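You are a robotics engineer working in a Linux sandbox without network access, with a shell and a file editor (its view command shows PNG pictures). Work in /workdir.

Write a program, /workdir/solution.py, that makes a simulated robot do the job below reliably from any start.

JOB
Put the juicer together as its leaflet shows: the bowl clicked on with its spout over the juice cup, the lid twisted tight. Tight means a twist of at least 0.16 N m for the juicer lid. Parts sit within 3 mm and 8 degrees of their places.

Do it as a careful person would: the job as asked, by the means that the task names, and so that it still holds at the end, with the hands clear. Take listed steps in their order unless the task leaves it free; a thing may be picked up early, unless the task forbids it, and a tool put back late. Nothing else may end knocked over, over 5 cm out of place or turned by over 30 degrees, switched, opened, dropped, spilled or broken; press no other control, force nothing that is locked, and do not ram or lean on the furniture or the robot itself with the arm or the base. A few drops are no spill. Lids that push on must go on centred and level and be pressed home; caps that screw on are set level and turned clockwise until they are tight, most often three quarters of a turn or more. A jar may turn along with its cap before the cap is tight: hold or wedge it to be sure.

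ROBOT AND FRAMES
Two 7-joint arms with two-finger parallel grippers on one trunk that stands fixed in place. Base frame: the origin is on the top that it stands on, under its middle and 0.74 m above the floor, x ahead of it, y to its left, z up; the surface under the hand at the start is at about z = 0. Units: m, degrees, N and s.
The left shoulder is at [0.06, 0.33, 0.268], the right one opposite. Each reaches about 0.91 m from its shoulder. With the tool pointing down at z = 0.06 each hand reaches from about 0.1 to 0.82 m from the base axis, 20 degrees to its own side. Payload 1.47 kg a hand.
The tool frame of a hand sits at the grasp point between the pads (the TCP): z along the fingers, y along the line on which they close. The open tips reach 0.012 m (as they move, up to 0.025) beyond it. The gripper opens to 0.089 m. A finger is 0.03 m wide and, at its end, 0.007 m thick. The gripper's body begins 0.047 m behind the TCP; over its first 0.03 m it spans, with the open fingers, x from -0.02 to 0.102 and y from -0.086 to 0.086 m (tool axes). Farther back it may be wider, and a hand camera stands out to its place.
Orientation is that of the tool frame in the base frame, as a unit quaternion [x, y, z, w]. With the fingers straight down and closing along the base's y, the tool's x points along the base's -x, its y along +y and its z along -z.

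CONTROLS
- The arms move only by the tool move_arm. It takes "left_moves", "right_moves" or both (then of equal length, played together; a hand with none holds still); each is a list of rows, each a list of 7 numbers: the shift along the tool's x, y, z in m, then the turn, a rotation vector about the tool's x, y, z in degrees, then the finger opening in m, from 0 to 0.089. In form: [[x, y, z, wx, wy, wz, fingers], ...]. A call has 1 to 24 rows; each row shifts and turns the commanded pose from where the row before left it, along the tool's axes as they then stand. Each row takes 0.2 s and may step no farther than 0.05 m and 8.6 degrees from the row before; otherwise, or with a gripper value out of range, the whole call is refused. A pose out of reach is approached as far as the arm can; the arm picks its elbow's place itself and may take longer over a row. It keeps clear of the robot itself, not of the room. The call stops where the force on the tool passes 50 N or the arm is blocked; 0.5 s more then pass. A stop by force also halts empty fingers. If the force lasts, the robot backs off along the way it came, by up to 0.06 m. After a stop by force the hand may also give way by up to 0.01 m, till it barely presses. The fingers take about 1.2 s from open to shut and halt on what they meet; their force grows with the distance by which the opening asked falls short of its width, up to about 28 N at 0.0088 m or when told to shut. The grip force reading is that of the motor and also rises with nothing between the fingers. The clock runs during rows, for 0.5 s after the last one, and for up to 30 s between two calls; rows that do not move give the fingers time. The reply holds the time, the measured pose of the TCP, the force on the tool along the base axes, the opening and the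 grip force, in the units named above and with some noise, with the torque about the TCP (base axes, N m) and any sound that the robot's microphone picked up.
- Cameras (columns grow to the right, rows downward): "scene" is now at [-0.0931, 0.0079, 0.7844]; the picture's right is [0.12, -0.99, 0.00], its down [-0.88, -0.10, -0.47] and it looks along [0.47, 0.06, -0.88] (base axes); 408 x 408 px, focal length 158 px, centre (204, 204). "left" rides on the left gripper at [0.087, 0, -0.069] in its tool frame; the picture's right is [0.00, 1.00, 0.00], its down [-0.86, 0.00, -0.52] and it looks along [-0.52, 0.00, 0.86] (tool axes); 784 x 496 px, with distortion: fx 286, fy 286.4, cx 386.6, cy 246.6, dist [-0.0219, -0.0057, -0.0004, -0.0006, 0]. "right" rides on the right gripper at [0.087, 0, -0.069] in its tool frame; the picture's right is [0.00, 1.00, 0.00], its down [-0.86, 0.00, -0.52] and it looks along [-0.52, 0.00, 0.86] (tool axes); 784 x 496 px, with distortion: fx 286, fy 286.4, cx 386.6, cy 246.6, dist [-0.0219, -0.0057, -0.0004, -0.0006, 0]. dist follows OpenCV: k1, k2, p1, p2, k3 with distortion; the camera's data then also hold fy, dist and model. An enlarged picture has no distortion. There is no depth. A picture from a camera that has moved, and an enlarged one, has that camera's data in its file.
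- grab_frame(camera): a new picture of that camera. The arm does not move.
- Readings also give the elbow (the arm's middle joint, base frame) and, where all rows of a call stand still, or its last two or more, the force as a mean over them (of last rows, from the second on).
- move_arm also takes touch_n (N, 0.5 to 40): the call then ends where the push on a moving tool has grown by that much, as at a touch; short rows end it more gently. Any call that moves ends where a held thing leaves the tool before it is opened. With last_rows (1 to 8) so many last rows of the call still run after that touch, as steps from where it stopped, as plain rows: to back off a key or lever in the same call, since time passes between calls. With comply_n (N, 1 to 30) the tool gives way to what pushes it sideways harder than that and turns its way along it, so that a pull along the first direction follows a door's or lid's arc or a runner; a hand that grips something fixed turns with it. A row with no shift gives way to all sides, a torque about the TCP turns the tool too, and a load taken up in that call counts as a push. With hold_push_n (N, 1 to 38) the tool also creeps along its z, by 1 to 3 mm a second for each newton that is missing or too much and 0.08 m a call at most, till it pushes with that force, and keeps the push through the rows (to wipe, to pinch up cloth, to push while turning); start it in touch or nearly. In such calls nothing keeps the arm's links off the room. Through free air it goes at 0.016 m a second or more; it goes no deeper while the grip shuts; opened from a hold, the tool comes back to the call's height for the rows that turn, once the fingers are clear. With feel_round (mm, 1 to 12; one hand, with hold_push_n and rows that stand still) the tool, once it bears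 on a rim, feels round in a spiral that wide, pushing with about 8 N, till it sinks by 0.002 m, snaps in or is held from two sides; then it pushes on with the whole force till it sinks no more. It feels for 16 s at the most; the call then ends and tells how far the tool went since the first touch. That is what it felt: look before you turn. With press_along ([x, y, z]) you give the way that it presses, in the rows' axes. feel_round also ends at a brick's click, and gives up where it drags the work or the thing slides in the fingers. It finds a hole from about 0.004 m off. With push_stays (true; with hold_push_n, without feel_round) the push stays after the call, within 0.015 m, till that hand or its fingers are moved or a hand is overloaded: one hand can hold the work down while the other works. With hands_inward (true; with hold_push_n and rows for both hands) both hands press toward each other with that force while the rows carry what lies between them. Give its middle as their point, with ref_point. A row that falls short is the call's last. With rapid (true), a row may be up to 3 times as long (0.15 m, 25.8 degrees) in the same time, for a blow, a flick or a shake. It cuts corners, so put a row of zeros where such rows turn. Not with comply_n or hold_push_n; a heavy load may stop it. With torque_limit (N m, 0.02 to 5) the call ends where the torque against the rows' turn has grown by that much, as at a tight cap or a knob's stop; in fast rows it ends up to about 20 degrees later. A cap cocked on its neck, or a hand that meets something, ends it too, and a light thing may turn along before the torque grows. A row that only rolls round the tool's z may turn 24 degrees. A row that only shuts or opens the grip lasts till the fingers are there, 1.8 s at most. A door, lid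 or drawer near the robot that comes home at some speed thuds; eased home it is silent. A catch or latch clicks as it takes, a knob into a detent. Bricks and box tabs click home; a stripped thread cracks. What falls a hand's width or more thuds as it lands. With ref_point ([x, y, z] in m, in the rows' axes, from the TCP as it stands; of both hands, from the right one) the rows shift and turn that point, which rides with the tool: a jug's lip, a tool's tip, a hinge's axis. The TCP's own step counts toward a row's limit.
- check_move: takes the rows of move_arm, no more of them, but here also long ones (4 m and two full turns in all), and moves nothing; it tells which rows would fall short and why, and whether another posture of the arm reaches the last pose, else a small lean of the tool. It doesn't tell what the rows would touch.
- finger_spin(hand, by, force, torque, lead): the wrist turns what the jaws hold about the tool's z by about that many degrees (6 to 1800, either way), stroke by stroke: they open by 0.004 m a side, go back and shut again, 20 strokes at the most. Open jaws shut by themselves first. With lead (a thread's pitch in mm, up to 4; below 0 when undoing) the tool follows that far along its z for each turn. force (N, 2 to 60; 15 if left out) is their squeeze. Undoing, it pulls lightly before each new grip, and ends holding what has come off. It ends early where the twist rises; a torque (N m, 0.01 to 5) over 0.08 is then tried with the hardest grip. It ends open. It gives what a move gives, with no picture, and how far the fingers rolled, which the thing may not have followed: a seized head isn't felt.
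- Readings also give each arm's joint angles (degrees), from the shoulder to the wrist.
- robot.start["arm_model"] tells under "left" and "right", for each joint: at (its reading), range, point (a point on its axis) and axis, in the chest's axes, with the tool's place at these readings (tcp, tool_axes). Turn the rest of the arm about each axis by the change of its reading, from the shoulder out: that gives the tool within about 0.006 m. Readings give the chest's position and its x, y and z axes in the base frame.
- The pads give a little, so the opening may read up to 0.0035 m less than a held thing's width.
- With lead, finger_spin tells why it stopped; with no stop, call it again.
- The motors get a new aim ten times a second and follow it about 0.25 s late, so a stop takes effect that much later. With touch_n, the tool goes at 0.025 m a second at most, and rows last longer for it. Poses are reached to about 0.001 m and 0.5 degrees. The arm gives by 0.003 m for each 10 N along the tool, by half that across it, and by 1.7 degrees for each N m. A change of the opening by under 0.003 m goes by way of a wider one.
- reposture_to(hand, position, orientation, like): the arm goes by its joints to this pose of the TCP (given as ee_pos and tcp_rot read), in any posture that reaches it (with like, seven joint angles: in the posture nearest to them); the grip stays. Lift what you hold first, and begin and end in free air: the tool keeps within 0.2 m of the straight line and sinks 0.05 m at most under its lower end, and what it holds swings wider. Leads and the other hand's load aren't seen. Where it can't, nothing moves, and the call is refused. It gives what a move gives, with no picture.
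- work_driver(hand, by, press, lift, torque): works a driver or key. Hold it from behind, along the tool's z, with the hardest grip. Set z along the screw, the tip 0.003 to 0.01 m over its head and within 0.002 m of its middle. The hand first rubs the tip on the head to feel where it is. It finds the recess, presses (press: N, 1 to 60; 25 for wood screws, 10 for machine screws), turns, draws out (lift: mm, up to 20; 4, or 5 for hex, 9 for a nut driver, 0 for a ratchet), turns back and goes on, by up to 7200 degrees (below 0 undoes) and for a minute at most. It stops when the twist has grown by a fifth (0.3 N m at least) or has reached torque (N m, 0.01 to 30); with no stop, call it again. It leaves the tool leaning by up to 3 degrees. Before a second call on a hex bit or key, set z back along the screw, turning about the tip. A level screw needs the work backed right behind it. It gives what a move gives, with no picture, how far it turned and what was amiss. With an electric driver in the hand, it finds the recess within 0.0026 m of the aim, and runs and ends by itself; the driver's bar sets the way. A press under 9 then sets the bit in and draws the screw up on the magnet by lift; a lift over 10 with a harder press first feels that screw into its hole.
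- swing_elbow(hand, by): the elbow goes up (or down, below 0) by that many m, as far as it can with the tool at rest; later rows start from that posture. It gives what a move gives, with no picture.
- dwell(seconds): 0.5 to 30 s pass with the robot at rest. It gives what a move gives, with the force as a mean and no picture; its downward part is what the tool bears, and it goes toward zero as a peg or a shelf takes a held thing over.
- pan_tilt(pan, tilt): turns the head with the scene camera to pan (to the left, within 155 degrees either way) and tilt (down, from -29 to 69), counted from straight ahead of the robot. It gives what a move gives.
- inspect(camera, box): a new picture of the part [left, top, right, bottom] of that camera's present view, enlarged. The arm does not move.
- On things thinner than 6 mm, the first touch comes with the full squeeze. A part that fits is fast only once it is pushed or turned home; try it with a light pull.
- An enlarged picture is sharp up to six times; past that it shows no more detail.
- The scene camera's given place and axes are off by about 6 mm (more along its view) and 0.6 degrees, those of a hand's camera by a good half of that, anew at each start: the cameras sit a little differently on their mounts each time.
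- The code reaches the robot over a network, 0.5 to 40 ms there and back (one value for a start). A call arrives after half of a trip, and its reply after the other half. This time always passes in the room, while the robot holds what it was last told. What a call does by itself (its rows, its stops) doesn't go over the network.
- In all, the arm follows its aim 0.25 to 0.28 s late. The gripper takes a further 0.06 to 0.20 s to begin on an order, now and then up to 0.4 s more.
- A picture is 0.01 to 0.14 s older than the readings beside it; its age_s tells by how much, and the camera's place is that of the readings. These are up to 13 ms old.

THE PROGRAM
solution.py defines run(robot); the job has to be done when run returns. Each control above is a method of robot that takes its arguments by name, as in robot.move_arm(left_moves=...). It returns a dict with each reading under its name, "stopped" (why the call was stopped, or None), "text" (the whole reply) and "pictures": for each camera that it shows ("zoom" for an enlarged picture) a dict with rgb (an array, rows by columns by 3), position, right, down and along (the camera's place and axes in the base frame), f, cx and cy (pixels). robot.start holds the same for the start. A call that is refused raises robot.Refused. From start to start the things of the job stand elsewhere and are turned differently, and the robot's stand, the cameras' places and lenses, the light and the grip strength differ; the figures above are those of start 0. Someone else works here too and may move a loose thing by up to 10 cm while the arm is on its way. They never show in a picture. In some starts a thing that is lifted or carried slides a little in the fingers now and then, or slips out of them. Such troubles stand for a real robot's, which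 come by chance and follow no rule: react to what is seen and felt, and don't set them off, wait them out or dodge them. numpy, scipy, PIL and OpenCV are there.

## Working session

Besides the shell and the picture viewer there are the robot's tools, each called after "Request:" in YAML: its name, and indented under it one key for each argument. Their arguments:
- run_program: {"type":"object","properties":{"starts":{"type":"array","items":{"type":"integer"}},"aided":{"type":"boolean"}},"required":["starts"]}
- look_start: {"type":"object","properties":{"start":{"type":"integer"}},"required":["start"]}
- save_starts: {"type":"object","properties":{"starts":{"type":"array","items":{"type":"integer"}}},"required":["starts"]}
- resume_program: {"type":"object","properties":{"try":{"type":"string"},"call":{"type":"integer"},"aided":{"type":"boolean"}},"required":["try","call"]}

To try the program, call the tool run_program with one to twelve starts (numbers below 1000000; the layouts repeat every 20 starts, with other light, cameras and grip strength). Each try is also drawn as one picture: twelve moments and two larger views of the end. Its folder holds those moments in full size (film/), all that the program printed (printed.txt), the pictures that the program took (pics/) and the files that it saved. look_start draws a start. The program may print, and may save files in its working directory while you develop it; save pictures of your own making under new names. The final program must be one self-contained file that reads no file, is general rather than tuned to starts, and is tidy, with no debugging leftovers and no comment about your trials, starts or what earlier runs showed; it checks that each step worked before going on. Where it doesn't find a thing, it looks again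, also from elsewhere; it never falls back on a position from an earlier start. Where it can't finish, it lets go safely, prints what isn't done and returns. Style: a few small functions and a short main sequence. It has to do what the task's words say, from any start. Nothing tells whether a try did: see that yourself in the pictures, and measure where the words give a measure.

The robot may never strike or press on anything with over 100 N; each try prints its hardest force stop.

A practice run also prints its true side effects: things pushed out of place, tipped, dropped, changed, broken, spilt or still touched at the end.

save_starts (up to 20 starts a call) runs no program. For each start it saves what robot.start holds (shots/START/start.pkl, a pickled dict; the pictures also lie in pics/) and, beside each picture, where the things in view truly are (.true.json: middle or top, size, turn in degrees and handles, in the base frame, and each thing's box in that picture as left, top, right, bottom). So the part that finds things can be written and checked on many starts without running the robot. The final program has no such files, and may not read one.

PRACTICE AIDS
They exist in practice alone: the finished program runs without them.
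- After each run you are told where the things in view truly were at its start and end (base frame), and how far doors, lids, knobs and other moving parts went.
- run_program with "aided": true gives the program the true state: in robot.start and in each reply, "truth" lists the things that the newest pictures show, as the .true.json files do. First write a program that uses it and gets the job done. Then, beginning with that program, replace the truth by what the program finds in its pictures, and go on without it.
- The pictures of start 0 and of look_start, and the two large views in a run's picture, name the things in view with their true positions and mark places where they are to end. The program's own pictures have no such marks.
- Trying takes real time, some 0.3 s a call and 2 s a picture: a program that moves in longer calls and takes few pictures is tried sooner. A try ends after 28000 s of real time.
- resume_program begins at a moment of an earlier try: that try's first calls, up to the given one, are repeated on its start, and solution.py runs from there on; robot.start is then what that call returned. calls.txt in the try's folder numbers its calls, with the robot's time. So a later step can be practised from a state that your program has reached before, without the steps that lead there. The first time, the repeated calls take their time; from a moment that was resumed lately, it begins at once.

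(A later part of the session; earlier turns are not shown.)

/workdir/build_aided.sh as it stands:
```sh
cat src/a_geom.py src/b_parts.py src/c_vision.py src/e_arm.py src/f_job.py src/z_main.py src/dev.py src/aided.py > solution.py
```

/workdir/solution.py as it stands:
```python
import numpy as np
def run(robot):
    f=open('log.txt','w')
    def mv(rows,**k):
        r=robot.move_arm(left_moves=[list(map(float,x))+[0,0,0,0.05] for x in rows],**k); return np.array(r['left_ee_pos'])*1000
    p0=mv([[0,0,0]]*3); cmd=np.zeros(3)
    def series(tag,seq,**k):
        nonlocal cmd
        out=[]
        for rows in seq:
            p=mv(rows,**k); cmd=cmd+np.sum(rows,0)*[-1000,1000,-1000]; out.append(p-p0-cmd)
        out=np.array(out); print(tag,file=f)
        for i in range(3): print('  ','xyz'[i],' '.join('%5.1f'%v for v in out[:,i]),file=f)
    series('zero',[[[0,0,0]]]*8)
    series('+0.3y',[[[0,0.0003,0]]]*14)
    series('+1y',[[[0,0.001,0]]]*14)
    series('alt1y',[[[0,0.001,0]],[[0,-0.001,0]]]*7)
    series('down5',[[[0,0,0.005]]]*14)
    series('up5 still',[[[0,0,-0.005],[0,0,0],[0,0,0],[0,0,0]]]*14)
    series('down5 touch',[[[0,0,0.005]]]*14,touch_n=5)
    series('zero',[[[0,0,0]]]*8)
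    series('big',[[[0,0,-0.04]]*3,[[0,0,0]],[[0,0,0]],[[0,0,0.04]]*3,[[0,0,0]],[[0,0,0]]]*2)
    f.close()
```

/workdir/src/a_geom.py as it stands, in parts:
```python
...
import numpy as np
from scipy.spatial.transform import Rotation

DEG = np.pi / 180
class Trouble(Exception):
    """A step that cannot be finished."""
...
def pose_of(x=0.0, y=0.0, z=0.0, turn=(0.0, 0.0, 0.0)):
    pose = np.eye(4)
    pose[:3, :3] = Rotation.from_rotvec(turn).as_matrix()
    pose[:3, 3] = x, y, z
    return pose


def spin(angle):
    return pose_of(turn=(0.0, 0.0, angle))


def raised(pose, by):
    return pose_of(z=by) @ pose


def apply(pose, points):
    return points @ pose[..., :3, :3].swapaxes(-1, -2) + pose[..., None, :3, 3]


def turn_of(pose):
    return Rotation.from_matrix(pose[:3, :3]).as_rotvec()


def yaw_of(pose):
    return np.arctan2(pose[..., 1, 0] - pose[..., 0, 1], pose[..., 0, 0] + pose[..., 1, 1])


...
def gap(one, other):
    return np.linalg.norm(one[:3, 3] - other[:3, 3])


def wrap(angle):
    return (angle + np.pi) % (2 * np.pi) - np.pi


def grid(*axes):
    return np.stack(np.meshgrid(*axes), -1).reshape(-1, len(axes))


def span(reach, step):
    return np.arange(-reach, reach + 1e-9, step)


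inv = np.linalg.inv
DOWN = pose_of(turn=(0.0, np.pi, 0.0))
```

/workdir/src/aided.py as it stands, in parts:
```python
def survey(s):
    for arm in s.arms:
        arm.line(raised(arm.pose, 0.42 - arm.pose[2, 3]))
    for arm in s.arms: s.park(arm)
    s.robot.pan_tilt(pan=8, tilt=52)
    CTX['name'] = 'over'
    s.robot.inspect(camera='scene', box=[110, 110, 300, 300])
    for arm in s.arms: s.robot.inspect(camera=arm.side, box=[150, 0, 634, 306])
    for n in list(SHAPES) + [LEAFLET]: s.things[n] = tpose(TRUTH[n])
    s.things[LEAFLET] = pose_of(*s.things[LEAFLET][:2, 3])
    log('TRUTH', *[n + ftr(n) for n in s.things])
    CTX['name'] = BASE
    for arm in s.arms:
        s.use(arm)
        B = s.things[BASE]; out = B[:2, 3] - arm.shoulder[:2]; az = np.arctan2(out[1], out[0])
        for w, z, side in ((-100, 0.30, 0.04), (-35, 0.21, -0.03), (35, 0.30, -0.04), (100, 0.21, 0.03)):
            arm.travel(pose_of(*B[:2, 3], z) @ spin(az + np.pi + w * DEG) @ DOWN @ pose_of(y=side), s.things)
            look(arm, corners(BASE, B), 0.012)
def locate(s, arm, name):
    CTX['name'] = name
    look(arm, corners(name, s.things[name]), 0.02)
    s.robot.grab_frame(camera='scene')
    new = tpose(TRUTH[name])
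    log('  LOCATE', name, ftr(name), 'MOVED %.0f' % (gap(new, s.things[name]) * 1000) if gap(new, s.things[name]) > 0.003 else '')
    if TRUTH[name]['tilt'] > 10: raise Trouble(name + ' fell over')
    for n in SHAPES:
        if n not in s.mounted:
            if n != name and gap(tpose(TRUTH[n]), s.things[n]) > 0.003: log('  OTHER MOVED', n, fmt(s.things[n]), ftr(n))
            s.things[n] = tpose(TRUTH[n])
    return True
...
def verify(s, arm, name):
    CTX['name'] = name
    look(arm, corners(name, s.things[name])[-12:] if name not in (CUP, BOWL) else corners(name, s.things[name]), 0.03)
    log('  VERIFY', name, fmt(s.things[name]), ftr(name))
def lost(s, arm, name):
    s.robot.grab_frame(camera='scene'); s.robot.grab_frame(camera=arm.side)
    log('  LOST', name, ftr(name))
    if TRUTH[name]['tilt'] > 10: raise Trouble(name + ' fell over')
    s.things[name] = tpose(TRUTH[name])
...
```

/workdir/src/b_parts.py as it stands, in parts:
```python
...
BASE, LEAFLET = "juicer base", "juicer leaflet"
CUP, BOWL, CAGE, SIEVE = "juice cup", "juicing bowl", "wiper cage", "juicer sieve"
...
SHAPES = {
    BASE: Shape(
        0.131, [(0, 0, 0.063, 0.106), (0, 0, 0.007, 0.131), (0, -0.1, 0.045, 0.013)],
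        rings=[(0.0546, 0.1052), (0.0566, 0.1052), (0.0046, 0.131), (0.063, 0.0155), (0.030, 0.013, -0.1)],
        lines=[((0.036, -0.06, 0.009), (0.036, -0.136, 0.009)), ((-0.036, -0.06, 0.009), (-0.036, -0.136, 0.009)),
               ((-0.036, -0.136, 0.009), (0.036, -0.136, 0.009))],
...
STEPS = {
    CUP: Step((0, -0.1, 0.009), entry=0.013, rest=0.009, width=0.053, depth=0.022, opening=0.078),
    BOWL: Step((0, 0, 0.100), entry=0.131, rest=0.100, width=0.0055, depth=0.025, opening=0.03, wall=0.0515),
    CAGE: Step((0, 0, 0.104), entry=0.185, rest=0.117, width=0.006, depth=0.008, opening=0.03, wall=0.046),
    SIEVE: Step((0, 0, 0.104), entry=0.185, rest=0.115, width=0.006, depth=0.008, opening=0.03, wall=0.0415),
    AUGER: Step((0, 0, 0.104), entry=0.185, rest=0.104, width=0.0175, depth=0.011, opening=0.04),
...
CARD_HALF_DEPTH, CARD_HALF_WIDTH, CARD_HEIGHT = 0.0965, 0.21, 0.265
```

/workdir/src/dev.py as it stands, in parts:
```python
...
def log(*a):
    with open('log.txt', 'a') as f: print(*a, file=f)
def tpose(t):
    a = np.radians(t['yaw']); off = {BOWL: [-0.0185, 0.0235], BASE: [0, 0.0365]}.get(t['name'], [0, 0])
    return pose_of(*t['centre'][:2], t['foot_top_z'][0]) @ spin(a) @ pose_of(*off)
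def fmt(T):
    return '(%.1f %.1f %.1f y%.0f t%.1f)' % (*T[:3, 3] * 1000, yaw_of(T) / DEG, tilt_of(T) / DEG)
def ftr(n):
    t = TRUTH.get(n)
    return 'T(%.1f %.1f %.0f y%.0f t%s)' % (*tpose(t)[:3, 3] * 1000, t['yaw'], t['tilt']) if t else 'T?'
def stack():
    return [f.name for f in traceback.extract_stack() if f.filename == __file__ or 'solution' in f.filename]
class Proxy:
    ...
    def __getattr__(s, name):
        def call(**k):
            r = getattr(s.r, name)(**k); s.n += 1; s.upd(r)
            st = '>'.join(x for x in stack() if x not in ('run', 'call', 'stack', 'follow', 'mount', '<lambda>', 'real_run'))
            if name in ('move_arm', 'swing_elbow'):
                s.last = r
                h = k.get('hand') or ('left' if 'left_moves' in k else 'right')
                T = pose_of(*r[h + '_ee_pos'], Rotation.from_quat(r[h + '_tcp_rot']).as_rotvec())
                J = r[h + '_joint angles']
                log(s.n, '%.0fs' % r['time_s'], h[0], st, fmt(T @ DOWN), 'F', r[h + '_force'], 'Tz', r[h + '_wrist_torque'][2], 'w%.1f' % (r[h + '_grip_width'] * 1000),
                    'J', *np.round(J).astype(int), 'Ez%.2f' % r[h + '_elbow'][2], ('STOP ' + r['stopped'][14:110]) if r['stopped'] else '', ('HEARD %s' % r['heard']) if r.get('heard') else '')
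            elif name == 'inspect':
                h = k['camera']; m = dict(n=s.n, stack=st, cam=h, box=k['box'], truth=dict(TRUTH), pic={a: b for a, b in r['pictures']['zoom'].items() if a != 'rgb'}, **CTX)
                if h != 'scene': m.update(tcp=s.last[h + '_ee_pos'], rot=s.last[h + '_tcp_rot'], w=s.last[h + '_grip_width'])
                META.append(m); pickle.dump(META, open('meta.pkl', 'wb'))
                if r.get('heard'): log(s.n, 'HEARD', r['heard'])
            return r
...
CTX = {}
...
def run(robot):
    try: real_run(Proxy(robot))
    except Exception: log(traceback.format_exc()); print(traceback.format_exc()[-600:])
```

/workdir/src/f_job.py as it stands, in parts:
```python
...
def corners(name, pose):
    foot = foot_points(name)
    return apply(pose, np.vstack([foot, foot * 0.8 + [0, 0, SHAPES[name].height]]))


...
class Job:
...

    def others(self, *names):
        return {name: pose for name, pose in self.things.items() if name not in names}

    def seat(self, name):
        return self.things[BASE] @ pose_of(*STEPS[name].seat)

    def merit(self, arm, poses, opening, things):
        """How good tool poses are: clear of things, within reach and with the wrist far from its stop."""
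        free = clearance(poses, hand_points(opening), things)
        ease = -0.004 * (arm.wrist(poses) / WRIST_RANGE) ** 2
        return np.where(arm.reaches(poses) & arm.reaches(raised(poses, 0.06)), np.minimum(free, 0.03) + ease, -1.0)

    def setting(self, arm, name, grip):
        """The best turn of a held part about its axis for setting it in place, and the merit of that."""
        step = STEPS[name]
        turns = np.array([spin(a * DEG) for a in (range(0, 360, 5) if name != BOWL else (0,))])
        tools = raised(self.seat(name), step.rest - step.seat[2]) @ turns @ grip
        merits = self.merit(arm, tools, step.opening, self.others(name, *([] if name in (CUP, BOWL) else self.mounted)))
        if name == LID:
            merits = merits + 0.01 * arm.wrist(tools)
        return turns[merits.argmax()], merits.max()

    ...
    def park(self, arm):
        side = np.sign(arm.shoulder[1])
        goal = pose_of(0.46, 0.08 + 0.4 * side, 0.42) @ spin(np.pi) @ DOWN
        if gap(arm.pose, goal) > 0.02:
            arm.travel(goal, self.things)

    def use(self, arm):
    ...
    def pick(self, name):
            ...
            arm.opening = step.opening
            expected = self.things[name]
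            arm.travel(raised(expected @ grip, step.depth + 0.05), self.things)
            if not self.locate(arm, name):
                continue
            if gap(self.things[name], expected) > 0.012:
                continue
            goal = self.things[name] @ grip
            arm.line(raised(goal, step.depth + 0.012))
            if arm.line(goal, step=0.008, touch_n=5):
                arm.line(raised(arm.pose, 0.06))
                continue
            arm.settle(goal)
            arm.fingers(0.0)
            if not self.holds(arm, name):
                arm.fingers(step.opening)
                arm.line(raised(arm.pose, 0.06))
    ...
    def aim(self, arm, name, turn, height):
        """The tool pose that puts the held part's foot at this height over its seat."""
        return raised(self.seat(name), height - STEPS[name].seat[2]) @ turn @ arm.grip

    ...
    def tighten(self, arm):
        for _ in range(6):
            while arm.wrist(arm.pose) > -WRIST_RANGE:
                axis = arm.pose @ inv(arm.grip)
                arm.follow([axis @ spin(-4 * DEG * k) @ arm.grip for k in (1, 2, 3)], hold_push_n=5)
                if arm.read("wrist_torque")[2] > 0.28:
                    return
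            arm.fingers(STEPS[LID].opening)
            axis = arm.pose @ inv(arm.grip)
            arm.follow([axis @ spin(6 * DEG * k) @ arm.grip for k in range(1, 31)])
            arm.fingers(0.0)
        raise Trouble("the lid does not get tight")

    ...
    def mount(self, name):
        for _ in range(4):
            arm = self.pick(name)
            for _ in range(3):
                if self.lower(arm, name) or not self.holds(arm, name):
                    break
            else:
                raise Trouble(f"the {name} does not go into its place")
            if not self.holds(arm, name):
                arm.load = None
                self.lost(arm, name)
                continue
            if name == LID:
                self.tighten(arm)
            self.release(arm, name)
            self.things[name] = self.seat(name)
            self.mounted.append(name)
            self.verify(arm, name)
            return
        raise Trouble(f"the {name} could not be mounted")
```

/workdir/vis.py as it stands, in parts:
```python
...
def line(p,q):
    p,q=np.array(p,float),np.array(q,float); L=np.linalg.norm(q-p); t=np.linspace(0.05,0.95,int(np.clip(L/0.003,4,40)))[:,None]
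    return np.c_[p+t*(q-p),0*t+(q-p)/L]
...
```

```bash
cd /workdir/src && cat > e_arm.py <<'EOF'
# ---------------------------------------------------------------- keeping clear

SHOULDERS = {"left": np.array([0.06, 0.33, 0.268]), "right": np.array([0.06, -0.33, 0.268])}
WRIST_RANGE = 130 * DEG
UNSEEN_HEIGHT = 0.13    # taken for whatever stands beyond the outermost things


def tip_reach(opening):
    """How far the finger tips stand out beyond the TCP."""
    return np.interp(opening, [0, 0.02, 0.045, 0.06, 0.07, 0.08, 0.089],
                     [0.0245, 0.025, 0.0235, 0.021, 0.0185, 0.0155, 0.012])


def finger_points(opening, side):
    tip, pad = tip_reach(opening), opening / 2
    profile = [(pad, tip), (pad + 0.0065, tip), (pad + 0.013, tip - 0.01), (pad + 0.022, -0.018),
               (0.045 + 0.45 * opening, -0.04), (pad, tip - 0.04)]
    return np.array([(x, side * y, z) for y, z in profile for x in (-0.015, 0, 0.015)])


def hand_points(opening):
    """Points on the outside of fingers, body and camera, in the tool frame."""
    body = grid([-0.03, 0, 0.035], [-0.053, 0, 0.053], [-0.047, -0.1])
    camera = grid([0.05, 0.07, 0.105], [-0.02, 0, 0.02], [-0.058, -0.1])
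    return np.vstack([finger_points(opening, 1), finger_points(opening, -1), body, camera])


def foot_points(name):
    """Points round the foot of a part, in its own frame."""
    around = np.linspace(0, 2 * np.pi, 12, endpoint=False)
    return np.array([(x + r * np.cos(a), y + r * np.sin(a), 0) for x, y, r, _ in SHAPES[name].bulk for a in around])


def cylinders(things):
    """Rows (x, y, radius, top) of upright cylinders that cover the things, the leaflet aside."""
    rows = []
    for name, pose in things.items():
        for x, y, radius, top in SHAPES[name].bulk if name != LEAFLET else ():
            place = apply(pose, np.array([[x, y, top]]))[0]
            rows.append((place[0], place[1], radius, place[2]))
    return np.array(rows).reshape(-1, 4)


class Room:
    """What a hand has to keep clear of."""

    def __init__(self, things, without=()):
        everything = cylinders(things)
        self.sides = (everything[:, 1] - everything[:, 2]).min() - 0.04, (everything[:, 1] + everything[:, 2]).max() + 0.04
        self.posts = np.vstack([cylinders({name: pose for name, pose in things.items() if name not in without}),
                                [(*shoulder[:2], 0.06, 1.0) for shoulder in SHOULDERS.values()]])
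        self.card = things[LEAFLET]

    def obstacles(self, points):
        """For each point and each obstacle: how far beside it the point is, and how high the obstacle is."""
        beside = np.linalg.norm(points[..., None, :2] - self.posts[:, :2], axis=-1) - self.posts[:, 2]
        x, y, z = np.moveaxis(apply(inv(self.card), points), -1, 0)
        card = np.maximum(abs(x) - CARD_HALF_DEPTH * (1 - z / CARD_HEIGHT), abs(y) - CARD_HALF_WIDTH) - 0.005
        unseen = np.minimum(points[..., 1] - self.sides[0], self.sides[1] - points[..., 1])
        behind_card = CARD_HALF_DEPTH - x
        return (np.concatenate([beside, np.stack([card, unseen, behind_card], -1)], -1),
                np.r_[self.posts[:, 3], CARD_HEIGHT, UNSEEN_HEIGHT, 1.0])

    def clearance(self, poses, points):
        """For each tool pose, the least distance of its points from anything."""
        points = apply(poses, points)
        beside, tops = self.obstacles(points)
        return np.maximum(beside, points[..., 2:] - tops).min((-1, -2))

    def lowest(self, way, points, floor, margins):
        """For each level pose, the least height at which its points pass everything by the margin."""
        heights = np.full(len(way), floor - apply(way, points)[..., 2].min(-1))
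        for _ in range(36):
            poses = way.copy()
            poses[:, 2, 3] = heights
            tight = self.clearance(poses, points) < margins
            if not tight.any():
                break
            heights[tight] += 0.01
        return heights


# ---------------------------------------------------------------- the arms

class Arm:
    """One arm with its gripper and camera."""

    def __init__(self, robot, side):
        self.robot, self.side, self.shoulder = robot, side, SHOULDERS[side]
        self.reply = robot.start
        self.opening = min(0.089, self.read("grip_width"))
        self.mount = np.zeros(6)
        self.load = self.grip = None

    def read(self, name):
        return self.reply[f"{self.side}_{name}"]

    @property
    def pose(self):
        return pose_of(*self.read("ee_pos"), Rotation.from_quat(self.read("tcp_rot")).as_rotvec())

    def wrist(self, poses):
        """The wrist's turn from the middle of its range, where the camera points away from the shoulder."""
        out = poses[..., :2, 3] - self.shoulder[:2]
        return wrap(yaw_of(poses @ DOWN) - np.arctan2(out[..., 1], out[..., 0]) - np.pi)

    def reaches(self, poses):
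        root = poses[..., :3, 3] - 0.247 * poses[..., :3, 2] - self.shoulder
        out = np.hypot(root[..., 0], root[..., 1]) - 0.076
        stretch = np.hypot(out, root[..., 2])
        return (out > 0.06) & (stretch > 0.125) & (stretch < 0.62) & (abs(self.wrist(poses)) < WRIST_RANGE)

    def move(self, *way, step=0.04, **options):
        """Moves through the poses in rows of even length; tells why it stopped, or None."""
        while len(way):
            way = np.array([self.pose, *way])
            turns = Rotation.from_matrix(way[:, :3, :3])
            sizes = np.maximum(np.linalg.norm(np.diff(way[:, :3, 3], axis=0), axis=1) / step,
                               (turns[:-1].inv() * turns[1:]).magnitude() / (7 * DEG))
            along = np.r_[0, np.cumsum(sizes + 1e-6)]
            marks = np.linspace(0, along[-1], int(along[-1]) + 2)
            way = np.tile(np.eye(4), (len(marks), 1, 1)), way
            way[0][:, :3, :3] = Slerp(along, turns)(marks).as_matrix()
            way[0][:, :3, 3] = np.transpose([np.interp(marks, along, way[1][:, i, 3]) for i in range(3)])
            way = way[0]
            steps = (inv(way[:-1]) @ way[1:])[:24]
            rows = [[*map(float, (*one[:3, 3], *turn_of(one) / DEG, self.opening))] for one in steps]
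            self.reply = self.robot.move_arm(**{f"{self.side}_moves": rows}, **options)
            if self.reply["stopped"]:
                return self.reply["stopped"]
            way = way[25:]
        return None

    def rise(self, by, **options):
        return self.move(raised(self.pose, by), **options)

    def settle(self, goal):
        for _ in range(3):
            if gap(self.pose, goal) < 0.0005 or self.move(goal):
                break

    def fingers(self, opening):
        self.opening = opening
        self.move(self.pose)

    def lift_elbow(self):
        """Swings the elbow back up where it has drifted off to the side."""
        out, elbow = self.pose[:2, 3] - self.shoulder[:2], self.read("elbow") - self.shoulder
        if abs(out[0] * elbow[1] - out[1] * elbow[0]) > 0.08 * np.linalg.norm(out):
            self.reply = self.robot.swing_elbow(hand=self.side, by=0.3)

    def sweep(self, goal, bends):
        """Poses at height 0 from here to the goal, bent sideways, round the shoulder and within the wrist's range."""
        ends = np.array([self.pose, goal])
        out = ends[:, :2, 3] - self.shoulder[:2]
        wrists, yaws = self.wrist(ends), yaw_of(ends @ DOWN)
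        leans = [turn_of(inv(spin(yaw) @ DOWN) @ end) for yaw, end in zip(yaws, ends)]
        nearest = min(0.22, *np.linalg.norm(out, axis=1))
        ahead = out[1] - out[0]
        way = []
        for t in np.linspace(0, 1, 40):
            aside = bends[0] * np.sin(np.pi * t) + bends[1] * np.sin(2 * np.pi * t)
            at = out[0] + t * ahead + aside * np.array([-ahead[1], ahead[0]])
            at *= max(1, nearest / np.linalg.norm(at))
            yaw = np.arctan2(at[1], at[0]) + np.pi + wrists[0] + t * (wrists[1] - wrists[0])
            way.append(pose_of(*at + self.shoulder[:2]) @ spin(yaw) @ DOWN
                       @ pose_of(turn=leans[0] + t * (leans[1] - leans[0])))
        return np.array(way)

    def route(self, goal, room, bends):
        """A way to the goal that is no higher than it has to be with a load, and well up without one."""
        way, points = self.sweep(goal, bends), hand_points(self.opening)
        if self.load:
            points = np.vstack([points, apply(inv(self.grip), foot_points(self.load))])
        gone = np.r_[0, np.cumsum(np.linalg.norm(np.diff(way[:, :2, 3], axis=0), axis=1))]
        margins = np.minimum(0.02, 0.004 + 0.3 * np.minimum(gone, gone[-1] - gone))
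        heights = maximum_filter1d(room.lowest(way, points, 0.022 if self.load else UNSEEN_HEIGHT, margins), 3)
        if not self.load:
            heights = np.maximum(heights, np.linspace(self.pose[2, 3], goal[2, 3], len(way)))
        heights[0], heights[-1] = max(heights[0], self.pose[2, 3]), max(heights[-1], goal[2, 3])
        way[:, 2, 3] = heights
        drop = apply(way, points)[..., 2].min(-1)
        return way, (drop[1:] * np.diff(gone)).sum() + 0.03 * abs(np.diff(heights)).sum()

    def travel(self, goal, room):
        """Goes to the goal past all things; tells why it stopped, or None."""
        bends = grid(span(0.4, 0.1), span(0.1, 0.1)) if self.load else [(0, 0)]
        way, _ = min((self.route(goal, room, bend) for bend in bends), key=lambda route: route[1])
        step = 0.025 if self.load else 0.04
        stop = gap(self.pose, way[0]) > 0.005 and self.move(way[0], step=step)
        stop = stop or self.move(*way[1:], step=step)
        if not stop:
            self.lift_elbow()
        return stop or (gap(self.pose, goal) > 0.004 and self.move(goal, step=step)) or None


EOF
python - <<'EOF'
import re
p='a_geom.py'; s=open(p).read()
s=s.replace("from scipy.spatial.transform import Rotation","from scipy.ndimage import maximum_filter1d\nfrom scipy.spatial.transform import Rotation, Slerp")
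open(p,'w').write(s)
p='f_job.py'; s=open(p).read()
s=s.replace('''    def others(self, *names):
        return {name: pose for name, pose in self.things.items() if name not in names}
''','''    def room(self, *without):
        return Room(self.things, without)
''')
s=s.replace('self.others(','self.room(').replace('opening, things)','opening, room)').replace('clearance(poses, hand_points(opening), things)','room.clearance(poses, hand_points(opening))')
s=s.replace(', self.things)\n',', self.room())\n').replace('arm.line(','arm.move(')
s=s.replace('''        goal = pose_of(0.46, 0.08 + 0.4 * side, 0.42) @ spin(np.pi) @ DOWN''','''        goal = pose_of(0.43, 0.08 + 0.38 * side, 0.42) @ spin(np.pi) @ DOWN @ pose_of(turn=(0, 8 * DEG, 0))''')
s=s.replace('arm.follow([axis @ spin(-4 * DEG * k) @ arm.grip for k in (1, 2, 3)], hold_push_n=5)','arm.move(axis @ spin(-12 * DEG) @ arm.grip, hold_push_n=5)')
s=s.replace('arm.follow([axis @ spin(6 * DEG * k) @ arm.grip for k in range(1, 31)])','arm.move(*[axis @ spin(6 * DEG * k) @ arm.grip for k in range(1, 31)])')
s=s.replace('''            arm.move(raised(arm.pose, 0.03), step=0.015)
''','''            arm.rise(0.02, step=0.02)
''')
s=s.replace("        return Room(self.things, without)","        return Room(self.things, without)")
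s=s.replace('''        arm.travel(self.aim(arm, name, turn, max(step.entry + 0.02, 0.1)), self.room(name))
''','''        if arm.travel(self.aim(arm, name, turn, step.entry + 0.02), self.room(name)):
            return False
''')
s=s.replace("self.things[BASE] @ pose_of(*STEPS[name].seat)","self.things[BOWL if BOWL in self.mounted else BASE] @ pose_of(z=-0.1 * (BOWL in self.mounted)) @ pose_of(*STEPS[name].seat)")
s=s.replace("for _ in range(3):\n                if self.lower","for _ in range(5):\n                if self.lower")
open(p,'w').write(s)
p='b_parts.py'; s=open(p).read()
s=s.replace("rest=0.117, width=0.006, depth=0.008","rest=0.123, width=0.006, depth=0.014").replace("rest=0.115, width=0.006, depth=0.008","rest=0.120, width=0.006, depth=0.013")
open(p,'w').write(s)
p='aided.py'; s=open(p).read()
s=s.replace('''    for arm in s.arms:
        arm.line(raised(arm.pose, 0.42 - arm.pose[2, 3]))
    for arm in s.arms: s.park(arm)
''','''    s.things = {LEAFLET: pose_of(0.5, 0.1), BASE: pose_of(0.3, 0.1)}
    for arm in s.arms:
        arm.rise(0.40 - arm.pose[2, 3])
    for arm in s.arms: s.park(arm)
''').replace("pose_of(y=side), s.things)","pose_of(y=side), s.room())").replace("box=[150, 0, 634, 306])","box=[130, 0, 654, 331])")
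s=s.replace("    log('  VERIFY',","    if name == BOWL: s.things[BOWL] = tpose(TRUTH[BOWL])\n    log('  VERIFY',")
s=s.replace('''    s.robot.grab_frame(camera='scene'); s.robot.grab_frame(camera=arm.side)
''','''    arm.opening = 0.089
    s.park(arm); CTX['name'] = 'lost ' + name
    s.robot.inspect(camera='scene', box=[110, 110, 300, 300])
    for a in s.arms: s.robot.inspect(camera=a.side, box=[130, 0, 654, 331])
''').replace("log('  LOST', name, ftr(name))","log('  LOST', name, ftr(name), 'from', fmt(s.things[name]))")
s=s.replace("    if TRUTH[name]['tilt'] > 10: raise Trouble(name + ' fell over')\n    s.things[name] = tpose(TRUTH[name])","    if TRUTH[name]['tilt'] > 10 or TRUTH[name]['foot_top_z'][0] > 0.02: raise Trouble(name + ' fell over')\n    s.things[name] = tpose(TRUTH[name])")
open(p,'w').write(s)
p='dev.py'; s=open(p).read()
s=s.replace("'follow', ","'move', ")
open(p,'w').write(s)
EOF
cd /workdir; bash build_aided.sh; cat > fake.py <<'EOF'
"""kinematic stand-in to catch plain bugs"""
import numpy as np, pickle, json, glob, sys, time, os
import solution as S
from scipy.spatial.transform import Rotation as R
class Fake:
    class Refused(Exception): pass
    def __init__(s,k):
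        s.start=pickle.load(open(f'/workdir/shots/{k}/start.pkl','rb')); s.st=dict(s.start); T={}
        for f in glob.glob(f'/workdir/shots/{k}/pics/*.true.json'):
            d=json.load(open(f)); d=d if isinstance(d,list) else d.get('things',d)
            for t in d: T[t['name']]=t
        s.st['truth']=list(T.values()); s.start['truth']=s.st['truth']
        s.st['pictures']={'zoom':dict(rgb=np.zeros((10,10,3),'u1'),f=1,cx=0,cy=0,position=np.zeros(3),right=[1,0,0],down=[0,1,0],along=[0,0,1])}
    def move_arm(s,**k):
        h='left' if 'left_moves' in k else 'right'; T=S.pose_of(*s.st[h+'_ee_pos'],R.from_quat(s.st[h+'_tcp_rot']).as_rotvec()); rows=k[h+'_moves']; assert 1<=len(rows)<=24
        for r in rows:
            assert np.linalg.norm(r[:3])<=0.05 and np.linalg.norm(r[3:6])<=8.6; T=T@S.pose_of(*r[:3],np.radians(r[3:6]))
        s.st[h+'_ee_pos']=T[:3,3]; s.st[h+'_tcp_rot']=R.from_matrix(T[:3,:3]).as_quat(); s.st[h+'_grip_width']=rows[-1][6]; s.st[h+'_wrist_torque']=[0,0,0.3]
        return dict(s.st)
    def __getattr__(s,n): return lambda **k: dict(s.st)
S.Job.holds=lambda s,a,n: True
S.Job.in_hand=lambda s,a,n: None
S.Job.verify=lambda s,a,n: None
S.Job.locate=lambda s,a,n: True
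S.Arm.lift_elbow=lambda s: None
os.chdir('/tmp')
tr=S.Arm.travel
def travel(s,g,room):
    t=time.time()
    if s.load:
        way,c=min((s.route(g,room,b) for b in S.grid(S.span(0.4,0.1),S.span(0.1,0.1))),key=lambda r:r[1])
        print('  ',s.side,s.load,'foot cm:',' '.join('%.0f'%(100*(w@S.inv(s.grip))[2,3]) for w in way[::2]),'%.1fs'%(time.time()-t),'reach',s.reaches(way).all())
    return tr(s,g,room)
S.Arm.travel=travel
for k in sys.argv[1:]:
    print(k); S.run(Fake(int(k)))
EOF
python fake.py 0 2 6
```

```text
0
   left juice cup foot cm: 2 2 2 2 2 2 2 2 2 4 4 4 4 4 4 3 3 3 3 2 0.8s reach True
   right juicing bowl foot cm: 2 2 2 2 5 9 13 13 13 13 13 13 15 15 15 15 15 12 12 12 2.3s reach True
   left wiper cage foot cm: 2 2 2 2 2 2 2 2 2 2 2 2 6 6 13 21 21 21 21 20 1.9s reach True
   right juicer sieve foot cm: 2 2 2 2 2 2 2 2 2 2 7 9 20 21 21 21 21 21 20 20 2.1s reach True
   right auger foot cm: 2 2 2 2 2 2 2 2 7 8 13 21 21 21 21 21 21 20 20 20 1.9s reach True
   left juicer lid foot cm: 2 2 2 2 2 2 2 2 2 2 2 2 2 2 21 21 21 21 21 20 2.2s reach True
   left pusher foot cm: 2 2 2 2 2 2 2 2 2 2 2 2 2 2 2 6 21 27 27 26 2.6s reach True
2
   left juice cup foot cm: 2 2 2 2 2 2 2 2 10 10 10 10 4 4 4 4 4 4 3 3 0.9s reach True
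   right juicing bowl foot cm: 2 2 2 2 2 2 2 2 2 2 2 2 13 13 13 15 15 15 15 12 1.5s reach True
   left wiper cage foot cm: 2 2 2 2 2 2 10 10 10 10 10 10 10 13 20 21 21 21 21 20 2.0s reach True
   right juicer sieve foot cm: 2 2 2 2 2 2 2 2 2 2 2 2 6 6 7 21 21 21 21 20 1.9s reach True
   right auger foot cm: 2 2 2 2 2 2 2 2 2 2 2 6 6 6 13 21 21 21 20 20 2.1s reach True
   left juicer lid foot cm: 2 2 6 7 10 10 10 10 10 10 10 21 21 21 21 21 21 21 20 20 2.3s reach True
   left pusher foot cm: 2 2 6 6 7 7 7 8 8 13 21 21 21 27 27 27 27 26 26 26 2.6s reach True
6
   left juice cup foot cm: 2 2 2 2 2 4 4 4 10 10 10 4 4 2 2 2 4 4 3 3 1.2s reach True
   right juicing bowl foot cm: 2 2 2 2 2 2 2 2 2 2 2 6 13 13 13 15 15 15 15 12 1.5s reach True
   left wiper cage foot cm: 2 2 2 2 2 2 2 4 10 10 10 10 10 10 10 21 21 21 21 20 2.5s reach True
   right juicer sieve foot cm: 2 2 2 2 2 2 2 2 2 2 2 2 7 8 14 21 21 21 21 20 1.7s reach True
   right auger foot cm: 2 2 2 2 2 2 2 7 7 8 13 21 21 21 21 21 20 20 20 20 1.6s reach True
   left juicer lid foot cm: 2 2 2 2 2 2 2 2 13 21 21 21 21 21 21 21 21 20 20 20 1.7s reach True
   left pusher foot cm: 2 2 2 2 2 2 2 2 2 2 2 2 2 2 2 9 21 27 27 26 2.4s reach True
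```

```bash
cd /workdir/src && python - <<'EOF'
p='e_arm.py'; s=open(p).read()
a=s.index('class Room:'); b=s.index('# ---------------------------------------------------------------- the arms')
s=s[:a]+'''class Room:
    """What a hand has to keep clear of, as upright obstacles that each have a height."""

    def __init__(self, things, without=()):
        everything = cylinders(things)
        self.sides = (everything[:, 1] - everything[:, 2]).min() - 0.04, (everything[:, 1] + everything[:, 2]).max() + 0.04
        self.posts = np.vstack([cylinders({name: pose for name, pose in things.items() if name not in without}),
                                [(*shoulder[:2], 0.06, 1.0) for shoulder in SHOULDERS.values()]])
        self.card = things[LEAFLET]
        self.stairs = np.arange(8) / 8
        self.tops = np.r_[self.posts[:, 3], CARD_HEIGHT * (self.stairs + 1 / 8), UNSEEN_HEIGHT, 1.0]

    def beside(self, points):
        """How far each point is beside each obstacle: the things, the leaflet's slope, the unseen sides, the back."""
        x, y = points[..., :1], points[..., 1:2]
        posts = np.hypot(x - self.posts[:, 0], y - self.posts[:, 1]) - self.posts[:, 2]
        on_card = apply(inv(self.card), points)
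        card = np.maximum(abs(on_card[..., :1]) - CARD_HALF_DEPTH * (1 - self.stairs),
                          abs(on_card[..., 1:2]) - CARD_HALF_WIDTH - 0.005)
        return np.concatenate([posts, card, np.minimum(y - self.sides[0], self.sides[1] - y),
                               CARD_HALF_DEPTH - on_card[..., :1]], -1)

    def clearance(self, poses, points):
        """For each tool pose, the least distance of its points from anything."""
        points = apply(poses, points)
        return np.maximum(self.beside(points), points[..., 2:] - self.tops).min((-1, -2))

    def lowest(self, way, points, floor, margins):
        """For each pose at height 0, how far up it has to go to pass over all that comes within the margin."""
        points = apply(way, points)
        below = np.where(self.beside(points) < margins[:, None, None], self.tops + 0.018, floor).max(-1)
        return (np.maximum(below, floor) - points[..., 2]).max(-1)


'''+s[b:]
s=s.replace('''    around = np.linspace(0, 2 * np.pi, 12, endpoint=False)
    return np.array([(x + r * np.cos(a), y + r * np.sin(a), 0) for x, y, r, _ in SHAPES[name].bulk for a in around])
''','''    disc = [(0, 0)] + [(k * np.cos(a * DEG), k * np.sin(a * DEG)) for k, step in ((1, 24), (0.5, 45)) for a in range(0, 360, step)]
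    return np.array([(x + r * u, y + r * v, 0) for x, y, r, _ in SHAPES[name].bulk for u, v in disc])
''')
s=s.replace("heights = maximum_filter1d(room.lowest(way, points, 0.022 if self.load else UNSEEN_HEIGHT, margins), 3)","heights = maximum_filter1d(room.lowest(way, points, 0.022 if self.load else UNSEEN_HEIGHT, margins), 3)\n        heights = np.minimum(heights, 0.42)")
s=s.replace("        heights[0], heights[-1] = max(heights[0], self.pose[2, 3]), max(heights[-1], goal[2, 3])\n","        heights[:2], heights[-3:] = np.maximum(heights[:2], self.pose[2, 3]), np.maximum(heights[-3:], goal[2, 3])\n")
open(p,'w').write(s)
p='aided.py'; s=open(p).read()
s=s.replace("corners(name, s.things[name])[-12:]","corners(name, s.things[name])[len(foot_points(name)):]")
open(p,'w').write(s)
EOF
cd /workdir; bash build_aided.sh; python fake.py 0 4
```

```text
0
   left juice cup foot cm: 2 2 2 2 2 2 2 2 2 3 3 3 3 3 3 3 3 3 3 3 0.1s reach True
   right juicing bowl foot cm: 2 2 2 5 8 9 12 12 12 12 12 12 15 15 15 15 15 15 15 15 0.2s reach True
   left wiper cage foot cm: 2 2 2 2 2 2 2 2 2 2 2 6 6 6 12 20 20 20 20 20 0.2s reach True
   right juicer sieve foot cm: 2 2 2 2 2 2 2 2 2 2 7 9 13 20 20 20 20 20 20 20 0.1s reach True
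   right auger foot cm: 2 2 2 2 2 2 2 2 6 7 12 20 20 20 20 20 20 20 20 20 0.1s reach True
   left juicer lid foot cm: 2 2 2 2 2 2 2 2 2 2 2 2 2 2 20 20 20 20 20 20 0.1s reach True
   left pusher foot cm: 2 2 2 2 2 2 2 2 2 2 2 2 2 2 2 2 12 21 26 27 0.1s reach True
4
   left juice cup foot cm: 2 2 2 2 2 2 2 2 2 2 3 3 3 3 12 12 12 12 12 3 0.2s reach True
   right juicing bowl foot cm: 2 2 2 2 2 2 2 2 12 12 12 12 12 15 15 15 15 15 15 15 0.2s reach True
   left wiper cage foot cm: 2 2 2 2 2 2 2 2 2 2 2 2 2 7 8 12 20 20 20 20 0.1s reach True
   right juicer sieve foot cm: 2 2 2 2 2 2 2 2 2 2 2 2 6 9 13 20 20 20 20 20 0.1s reach True
   right auger foot cm: 2 2 2 2 2 2 2 2 2 2 2 2 2 2 5 6 20 20 20 20 0.1s reach True
   left juicer lid foot cm: 2 2 2 2 2 2 2 2 2 12 20 20 20 20 20 20 20 20 20 20 0.1s reach True
   left pusher foot cm: 2 2 2 2 2 2 2 2 2 2 2 2 2 8 8 21 26 26 26 27 0.1s reach True
```

Request:
run_program:
  starts: [2,3,4,5,6,7,8,9]
  aided: true

```text
start 2: the program ran to its end; ended at 293 s after 250 calls; force stops 0; side effects: none; picture: runs/015_start2/film.png
truly, at the start (base frame, m): juicer base middle [0.315, 0.224, 0.066], turned 123.0 degrees; wiper cage middle [0.406, 0.594, 0.042], turned -17.0 degrees; juicer sieve middle [0.272, -0.3, 0.043], turned -91.0 degrees; auger middle [0.437, -0.142, 0.043], turned 87.0 degrees; pusher middle [0.301, 0.402, 0.042], turned 17.0 degrees; juice cup middle [0.244, 0.545, 0.037], turned 152.0 degrees; juicing bowl middle [0.257, -0.136, 0.047], turned 166.0 degrees; juicer lid middle [0.453, 0.45, 0.041], turned -90.0 degrees; juicer leaflet middle [0.546, 0.15, 0.133], turned -90.0 degrees; right juicer tray middle [0.358, -0.215, 0.006], turned -90.0 degrees; left juicer tray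 middle [0.358, 0.515, 0.006], turned -90.0 degrees
truly, at the end (base frame, m): juicer base middle [0.315, 0.224, 0.066], turned 123.0 degrees; wiper cage middle [0.283, 0.204, 0.142], turned -91.0 degrees; juicer sieve middle [0.282, 0.205, 0.143], turned -42.0 degrees; auger middle [0.284, 0.204, 0.143], turned 59.0 degrees; pusher middle [0.285, 0.205, 0.225], turned 79.0 degrees; juice cup middle [0.367, 0.258, 0.042], turned 136.0 degrees; juicing bowl middle [0.293, 0.233, 0.143], turned 124.0 degrees; juicer lid middle [0.284, 0.204, 0.21], turned -57.0 degrees; left juicer tray middle [0.358, 0.515, 0.006], turned -90.0 degrees; right juicer tray middle [0.358, -0.215, 0.006], turned -90.0 degrees

start 3: the program ran to its end; ended at 307 s after 268 calls; force stops 0; side effects: none; picture: runs/015_start3/film.png
truly, at the start (base frame, m): juicer base middle [0.293, 0.168, 0.066], turned -153.0 degrees; wiper cage middle [0.455, 0.528, 0.042], turned -92.0 degrees; juicer sieve middle [0.481, -0.365, 0.043], turned 144.0 degrees; auger middle [0.287, -0.423, 0.039], turned 135.0 degrees; pusher middle [0.268, 0.383, 0.042], turned 41.0 degrees; juice cup middle [0.324, 0.491, 0.037], turned 58.0 degrees; juicing bowl middle [0.321, -0.175, 0.047], turned 112.0 degrees; juicer lid middle [0.445, 0.399, 0.041], turned -92.0 degrees; juicer leaflet middle [0.546, 0.1, 0.133], turned -90.0 degrees; right juicer tray middle [0.358, -0.265, 0.006], turned -90.0 degrees; left juicer tray middle [0.352, 0.467, 0.006], turned -92.0 degrees
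truly, at the end (base frame, m): juicer base middle [0.293, 0.168, 0.066], turned -154.0 degrees; wiper cage middle [0.308, 0.135, 0.142], turned -158.0 degrees; juicer sieve middle [0.307, 0.136, 0.143], turned -157.0 degrees; pusher middle [0.308, 0.135, 0.225], turned 93.0 degrees; juice cup middle [0.264, 0.225, 0.042], turned 123.0 degrees; juicing bowl middle [0.281, 0.147, 0.143], turned -152.0 degrees; juicer lid middle [0.309, 0.135, 0.21], turned -66.0 degrees; right juicer tray middle [0.358, -0.265, 0.006], turned -90.0 degrees; left juicer tray middle [0.352, 0.467, 0.006], turned -92.0 degrees

start 4: the program ran to its end; ended at 124 s after 134 calls; force stops 0; side effects: jc cup is still touched; picture: runs/015_start4/film.png
truly, at the start (base frame, m): juicer base middle [0.307, 0.217, 0.066], turned -104.0 degrees; wiper cage middle [0.467, 0.528, 0.042], turned -90.0 degrees; juicer sieve middle [0.441, -0.284, 0.043], turned -95.0 degrees; auger middle [0.295, -0.354, 0.043], turned 15.0 degrees; pusher middle [0.556, 0.559, 0.038], turned -174.0 degrees; juice cup middle [0.353, 0.389, 0.037], turned -127.0 degrees; juicing bowl middle [0.23, -0.004, 0.043], turned -141.0 degrees; juicer lid middle [0.462, 0.398, 0.041], turned -90.0 degrees; juicer leaflet middle [0.546, 0.1, 0.133], turned -90.0 degrees; left juicer tray middle [0.367, 0.463, 0.006], turned -90.0 degrees
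truly, at the end (base frame, m): juicer base middle [0.236, 0.244, 0.066], turned -103.0 degrees; wiper cage middle [0.467, 0.528, 0.042], turned -90.0 degrees; juicer sieve middle [0.441, -0.284, 0.043], turned -95.0 degrees; auger middle [0.295, -0.354, 0.043], turned 15.0 degrees; pusher middle [0.556, 0.559, 0.038], turned -174.0 degrees; juice cup middle [0.178, 0.264, 0.085], turned -98.0 degrees; juicing bowl middle [0.23, -0.004, 0.043], turned -141.0 degrees; juicer lid middle [0.462, 0.398, 0.041], turned -90.0 degrees; left juicer tray middle [0.367, 0.463, 0.006], turned -90.0 degrees; juicer leaflet middle [0.546, 0.1, 0.133], turned -90.0 degrees; right juicer tray middle [0.352, -0.287, 0.006], turned -84.0 degrees
Not done: the juice cup does not go into its place

start 5: the program ran to its end; ended at 290 s after 253 calls; force stops 0; side effects: none; picture: runs/015_start5/film.png
truly, at the start (base frame, m): juicer base middle [0.294, 0.204, 0.066], turned -116.0 degrees; wiper cage middle [0.408, 0.548, 0.042], turned -23.0 degrees; juicer sieve middle [0.498, -0.208, 0.043], turned -46.0 degrees; auger middle [0.327, -0.303, 0.043], turned -45.0 degrees; pusher middle [0.276, 0.513, 0.042], turned -21.0 degrees; juice cup middle [0.245, 0.382, 0.037], turned 120.0 degrees; juicing bowl middle [0.292, -0.082, 0.045], turned -30.0 degrees; juicer lid middle [0.453, 0.4, 0.041], turned -90.0 degrees; pink t-shirt middle [0.245, 0.746, 0.034], its own corners (two of the hem, then the upper outer ends) [[0.281, 0.686, 0.006], [0.26, 0.727, 0.005], [0.295, 0.823, 0.009], [0.154, 0.703, 0.005]], the middle of its top edge [0.201, 0.821, 0.013], 24% lying open; laundry basket middle [0.253, 0.735, 0.055], turned -90.0 degrees; juicer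 leaflet middle [0.546, 0.1, 0.133], turned -90.0 degrees; green face cloth middle [0.071, 0.727, 0.018], its own corners [[0.039, 0.77, 0.005], [-0.017, 0.711, 0.005], [0.098, 0.629, 0.009], [0.163, 0.804, 0.005]], 42% lying open; blue striped towel middle [0.462, 0.741, 0.029], its own corners [[0.472, 0.794, 0.005], [0.425, 0.659, 0.005], [0.479, 0.704, 0.047], [0.537, 0.841, 0.014]], 21% lying open; left juicer tray middle [0.358, 0.465, 0.006], turned -90.0 degrees; right juicer tray middle [0.369, -0.268, 0.006], turned -89.0 degrees
truly, at the end (base frame, m): juicer base middle [0.294, 0.204, 0.066], turned -116.0 degrees; wiper cage middle [0.327, 0.188, 0.142], turned -94.0 degrees; juicer sieve middle [0.327, 0.188, 0.143], turned 4.0 degrees; pusher middle [0.326, 0.188, 0.225], turned 34.0 degrees; juice cup middle [0.237, 0.232, 0.042], turned 54.0 degrees; juicing bowl middle [0.296, 0.188, 0.143], turned -128.0 degrees; juicer lid middle [0.326, 0.188, 0.21], turned 122.0 degrees; left juicer tray middle [0.358, 0.465, 0.006], turned -90.0 degrees; right juicer tray middle [0.369, -0.269, 0.006], turned -88.0 degrees

start 6: the program ran to its end; ended at 264 s after 233 calls; force stops 0; side effects: none; picture: runs/015_start6/film.png
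truly, at the start (base frame, m): juicer base middle [0.25, 0.025, 0.066], turned -118.0 degrees; wiper cage middle [0.458, 0.5, 0.042], turned -90.0 degrees; juicer sieve middle [0.461, -0.4, 0.043], turned -83.0 degrees; auger middle [0.17, -0.148, 0.039], turned -14.0 degrees; pusher middle [0.563, 0.466, 0.038], turned -20.0 degrees; juice cup middle [0.381, 0.392, 0.037], turned 38.0 degrees; juicing bowl middle [0.247, -0.337, 0.047], turned -119.0 degrees; juicer lid middle [0.325, 0.239, 0.037], turned -142.0 degrees; right juicer tray middle [0.353, -0.337, 0.006], turned -83.0 degrees; juicer leaflet middle [0.55, 0.065, 0.133], turned -90.0 degrees
truly, at the end (base frame, m): juicer base middle [0.25, 0.025, 0.066], turned -118.0 degrees; wiper cage middle [0.281, 0.008, 0.142], turned -169.0 degrees; juicer sieve middle [0.28, 0.009, 0.143], turned -21.0 degrees; auger middle [0.282, 0.007, 0.143], turned -45.0 degrees; pusher middle [0.364, 0.249, 0.022], turned -2.0 degrees; juice cup middle [0.194, 0.055, 0.042], turned -26.0 degrees; juicing bowl middle [0.252, 0.003, 0.143], turned -120.0 degrees; juicer lid middle [0.282, 0.007, 0.21], turned 131.0 degrees; right juicer tray middle [0.353, -0.337, 0.006], turned -83.0 degrees; left juicer tray middle [0.358, 0.435, 0.006], turned -90.0 degrees
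Not done: pusher fell over

start 7: the program ran to its end; ended at 150 s after 123 calls; force stops 0; side effects: jc bowl is still touched; picture: runs/015_start7/film.png
truly, at the start (base frame, m): juicer base middle [0.191, 0.107, 0.066], turned 49.0 degrees; wiper cage middle [0.426, 0.499, 0.042], turned -13.0 degrees; juicer sieve middle [0.32, -0.427, 0.043], turned -67.0 degrees; auger middle [0.541, -0.304, 0.039], turned 115.0 degrees; pusher middle [0.24, 0.447, 0.042], turned -105.0 degrees; juice cup middle [0.267, 0.346, 0.037], turned -104.0 degrees; juicing bowl middle [0.293, -0.25, 0.047], turned -165.0 degrees; juicer lid middle [0.408, 0.351, 0.041], turned -90.0 degrees; juicer leaflet middle [0.496, 0.05, 0.133], turned -90.0 degrees; right juicer tray middle [0.351, -0.33, 0.006], turned -95.0 degrees; left juicer tray middle [0.313, 0.415, 0.006], turned -90.0 degrees
truly, at the end (base frame, m): juicer base middle [0.191, 0.107, 0.066], turned 49.0 degrees; wiper cage middle [0.426, 0.499, 0.042], turned -13.0 degrees; juicer sieve middle [0.32, -0.427, 0.043], turned -67.0 degrees; auger middle [0.541, -0.304, 0.039], turned 115.0 degrees; pusher middle [0.24, 0.447, 0.042], turned -105.0 degrees; juice cup middle [0.239, 0.065, 0.042], turned -129.0 degrees; juicing bowl middle [0.381, -0.359, 0.393], turned -105.0 degrees; juicer lid middle [0.408, 0.351, 0.041], turned -90.0 degrees; right juicer tray middle [0.351, -0.33, 0.006], turned -95.0 degrees; left juicer tray middle [0.313, 0.415, 0.006], turned -90.0 degrees
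Not done: the juicing bowl does not go into its place

start 8: the program ran to its end; ended at 314 s after 286 calls; force stops 0; side effects: none; picture: runs/015_start8/film.png
truly, at the start (base frame, m): juicer base middle [0.296, 0.085, 0.066], turned -35.0 degrees; wiper cage middle [0.457, 0.486, 0.042], turned -88.0 degrees; juicer sieve middle [0.307, -0.114, 0.039], turned -148.0 degrees; auger middle [0.294, -0.308, 0.043], turned 80.0 degrees; pusher middle [0.259, 0.512, 0.042], turned 145.0 degrees; juice cup middle [0.349, 0.466, 0.037], turned -171.0 degrees; juicing bowl middle [0.485, -0.3, 0.047], turned 6.0 degrees; juicer lid middle [0.455, 0.356, 0.041], turned -88.0 degrees; juicer leaflet middle [0.546, 0.05, 0.133], turned -90.0 degrees; left juicer tray middle [0.359, 0.419, 0.006], turned -88.0 degrees; right juicer tray middle [0.381, -0.315, 0.006], turned -90.0 degrees
truly, at the end (base frame, m): juicer base middle [0.296, 0.085, 0.066], turned -35.0 degrees; wiper cage middle [0.316, 0.114, 0.142], turned -148.0 degrees; juicer sieve middle [0.315, 0.114, 0.143], turned -129.0 degrees; auger middle [0.317, 0.115, 0.143], turned 50.0 degrees; pusher middle [0.317, 0.113, 0.225], turned -169.0 degrees; juice cup middle [0.259, 0.034, 0.042], turned 71.0 degrees; juicing bowl middle [0.319, 0.083, 0.143], turned -34.0 degrees; juicer lid middle [0.317, 0.114, 0.21], turned 127.0 degrees; right juicer tray middle [0.381, -0.315, 0.006], turned -90.0 degrees; left juicer tray middle [0.359, 0.419, 0.006], turned -88.0 degrees

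start 9: the program ran to its end; ended at 335 s after 292 calls; force stops 0; side effects: none; picture: runs/015_start9/film.png
truly, at the start (base frame, m): juicer base middle [0.299, 0.154, 0.066], turned 134.0 degrees; wiper cage middle [0.476, 0.528, 0.042], turned -90.0 degrees; juicer sieve middle [0.413, -0.362, 0.043], turned -70.0 degrees; auger middle [0.28, -0.352, 0.043], turned -79.0 degrees; pusher middle [0.348, 0.359, 0.042], turned 34.0 degrees; juice cup middle [0.304, 0.541, 0.037], turned 179.0 degrees; juicing bowl middle [0.325, -0.211, 0.047], turned -89.0 degrees; juicer lid middle [0.472, 0.398, 0.041], turned -90.0 degrees; juicer leaflet middle [0.546, 0.1, 0.133], turned -90.0 degrees; right juicer tray middle [0.358, -0.265, 0.006], turned -90.0 degrees; left juicer tray middle [0.376, 0.463, 0.006], turned -90.0 degrees
truly, at the end (base frame, m): juicer base middle [0.299, 0.154, 0.066], turned 134.0 degrees; wiper cage middle [0.272, 0.128, 0.142], turned -134.0 degrees; juicer sieve middle [0.271, 0.128, 0.143], turned 6.0 degrees; pusher middle [0.272, 0.13, 0.225], turned 75.0 degrees; juice cup middle [0.345, 0.199, 0.042], turned -79.0 degrees; juicing bowl middle [0.276, 0.159, 0.143], turned 135.0 degrees; juicer lid middle [0.273, 0.129, 0.21], turned -64.0 degrees; left juicer tray middle [0.376, 0.463, 0.006], turned -90.0 degrees; right juicer tray middle [0.358, -0.265, 0.006], turned -90.0 degrees
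```

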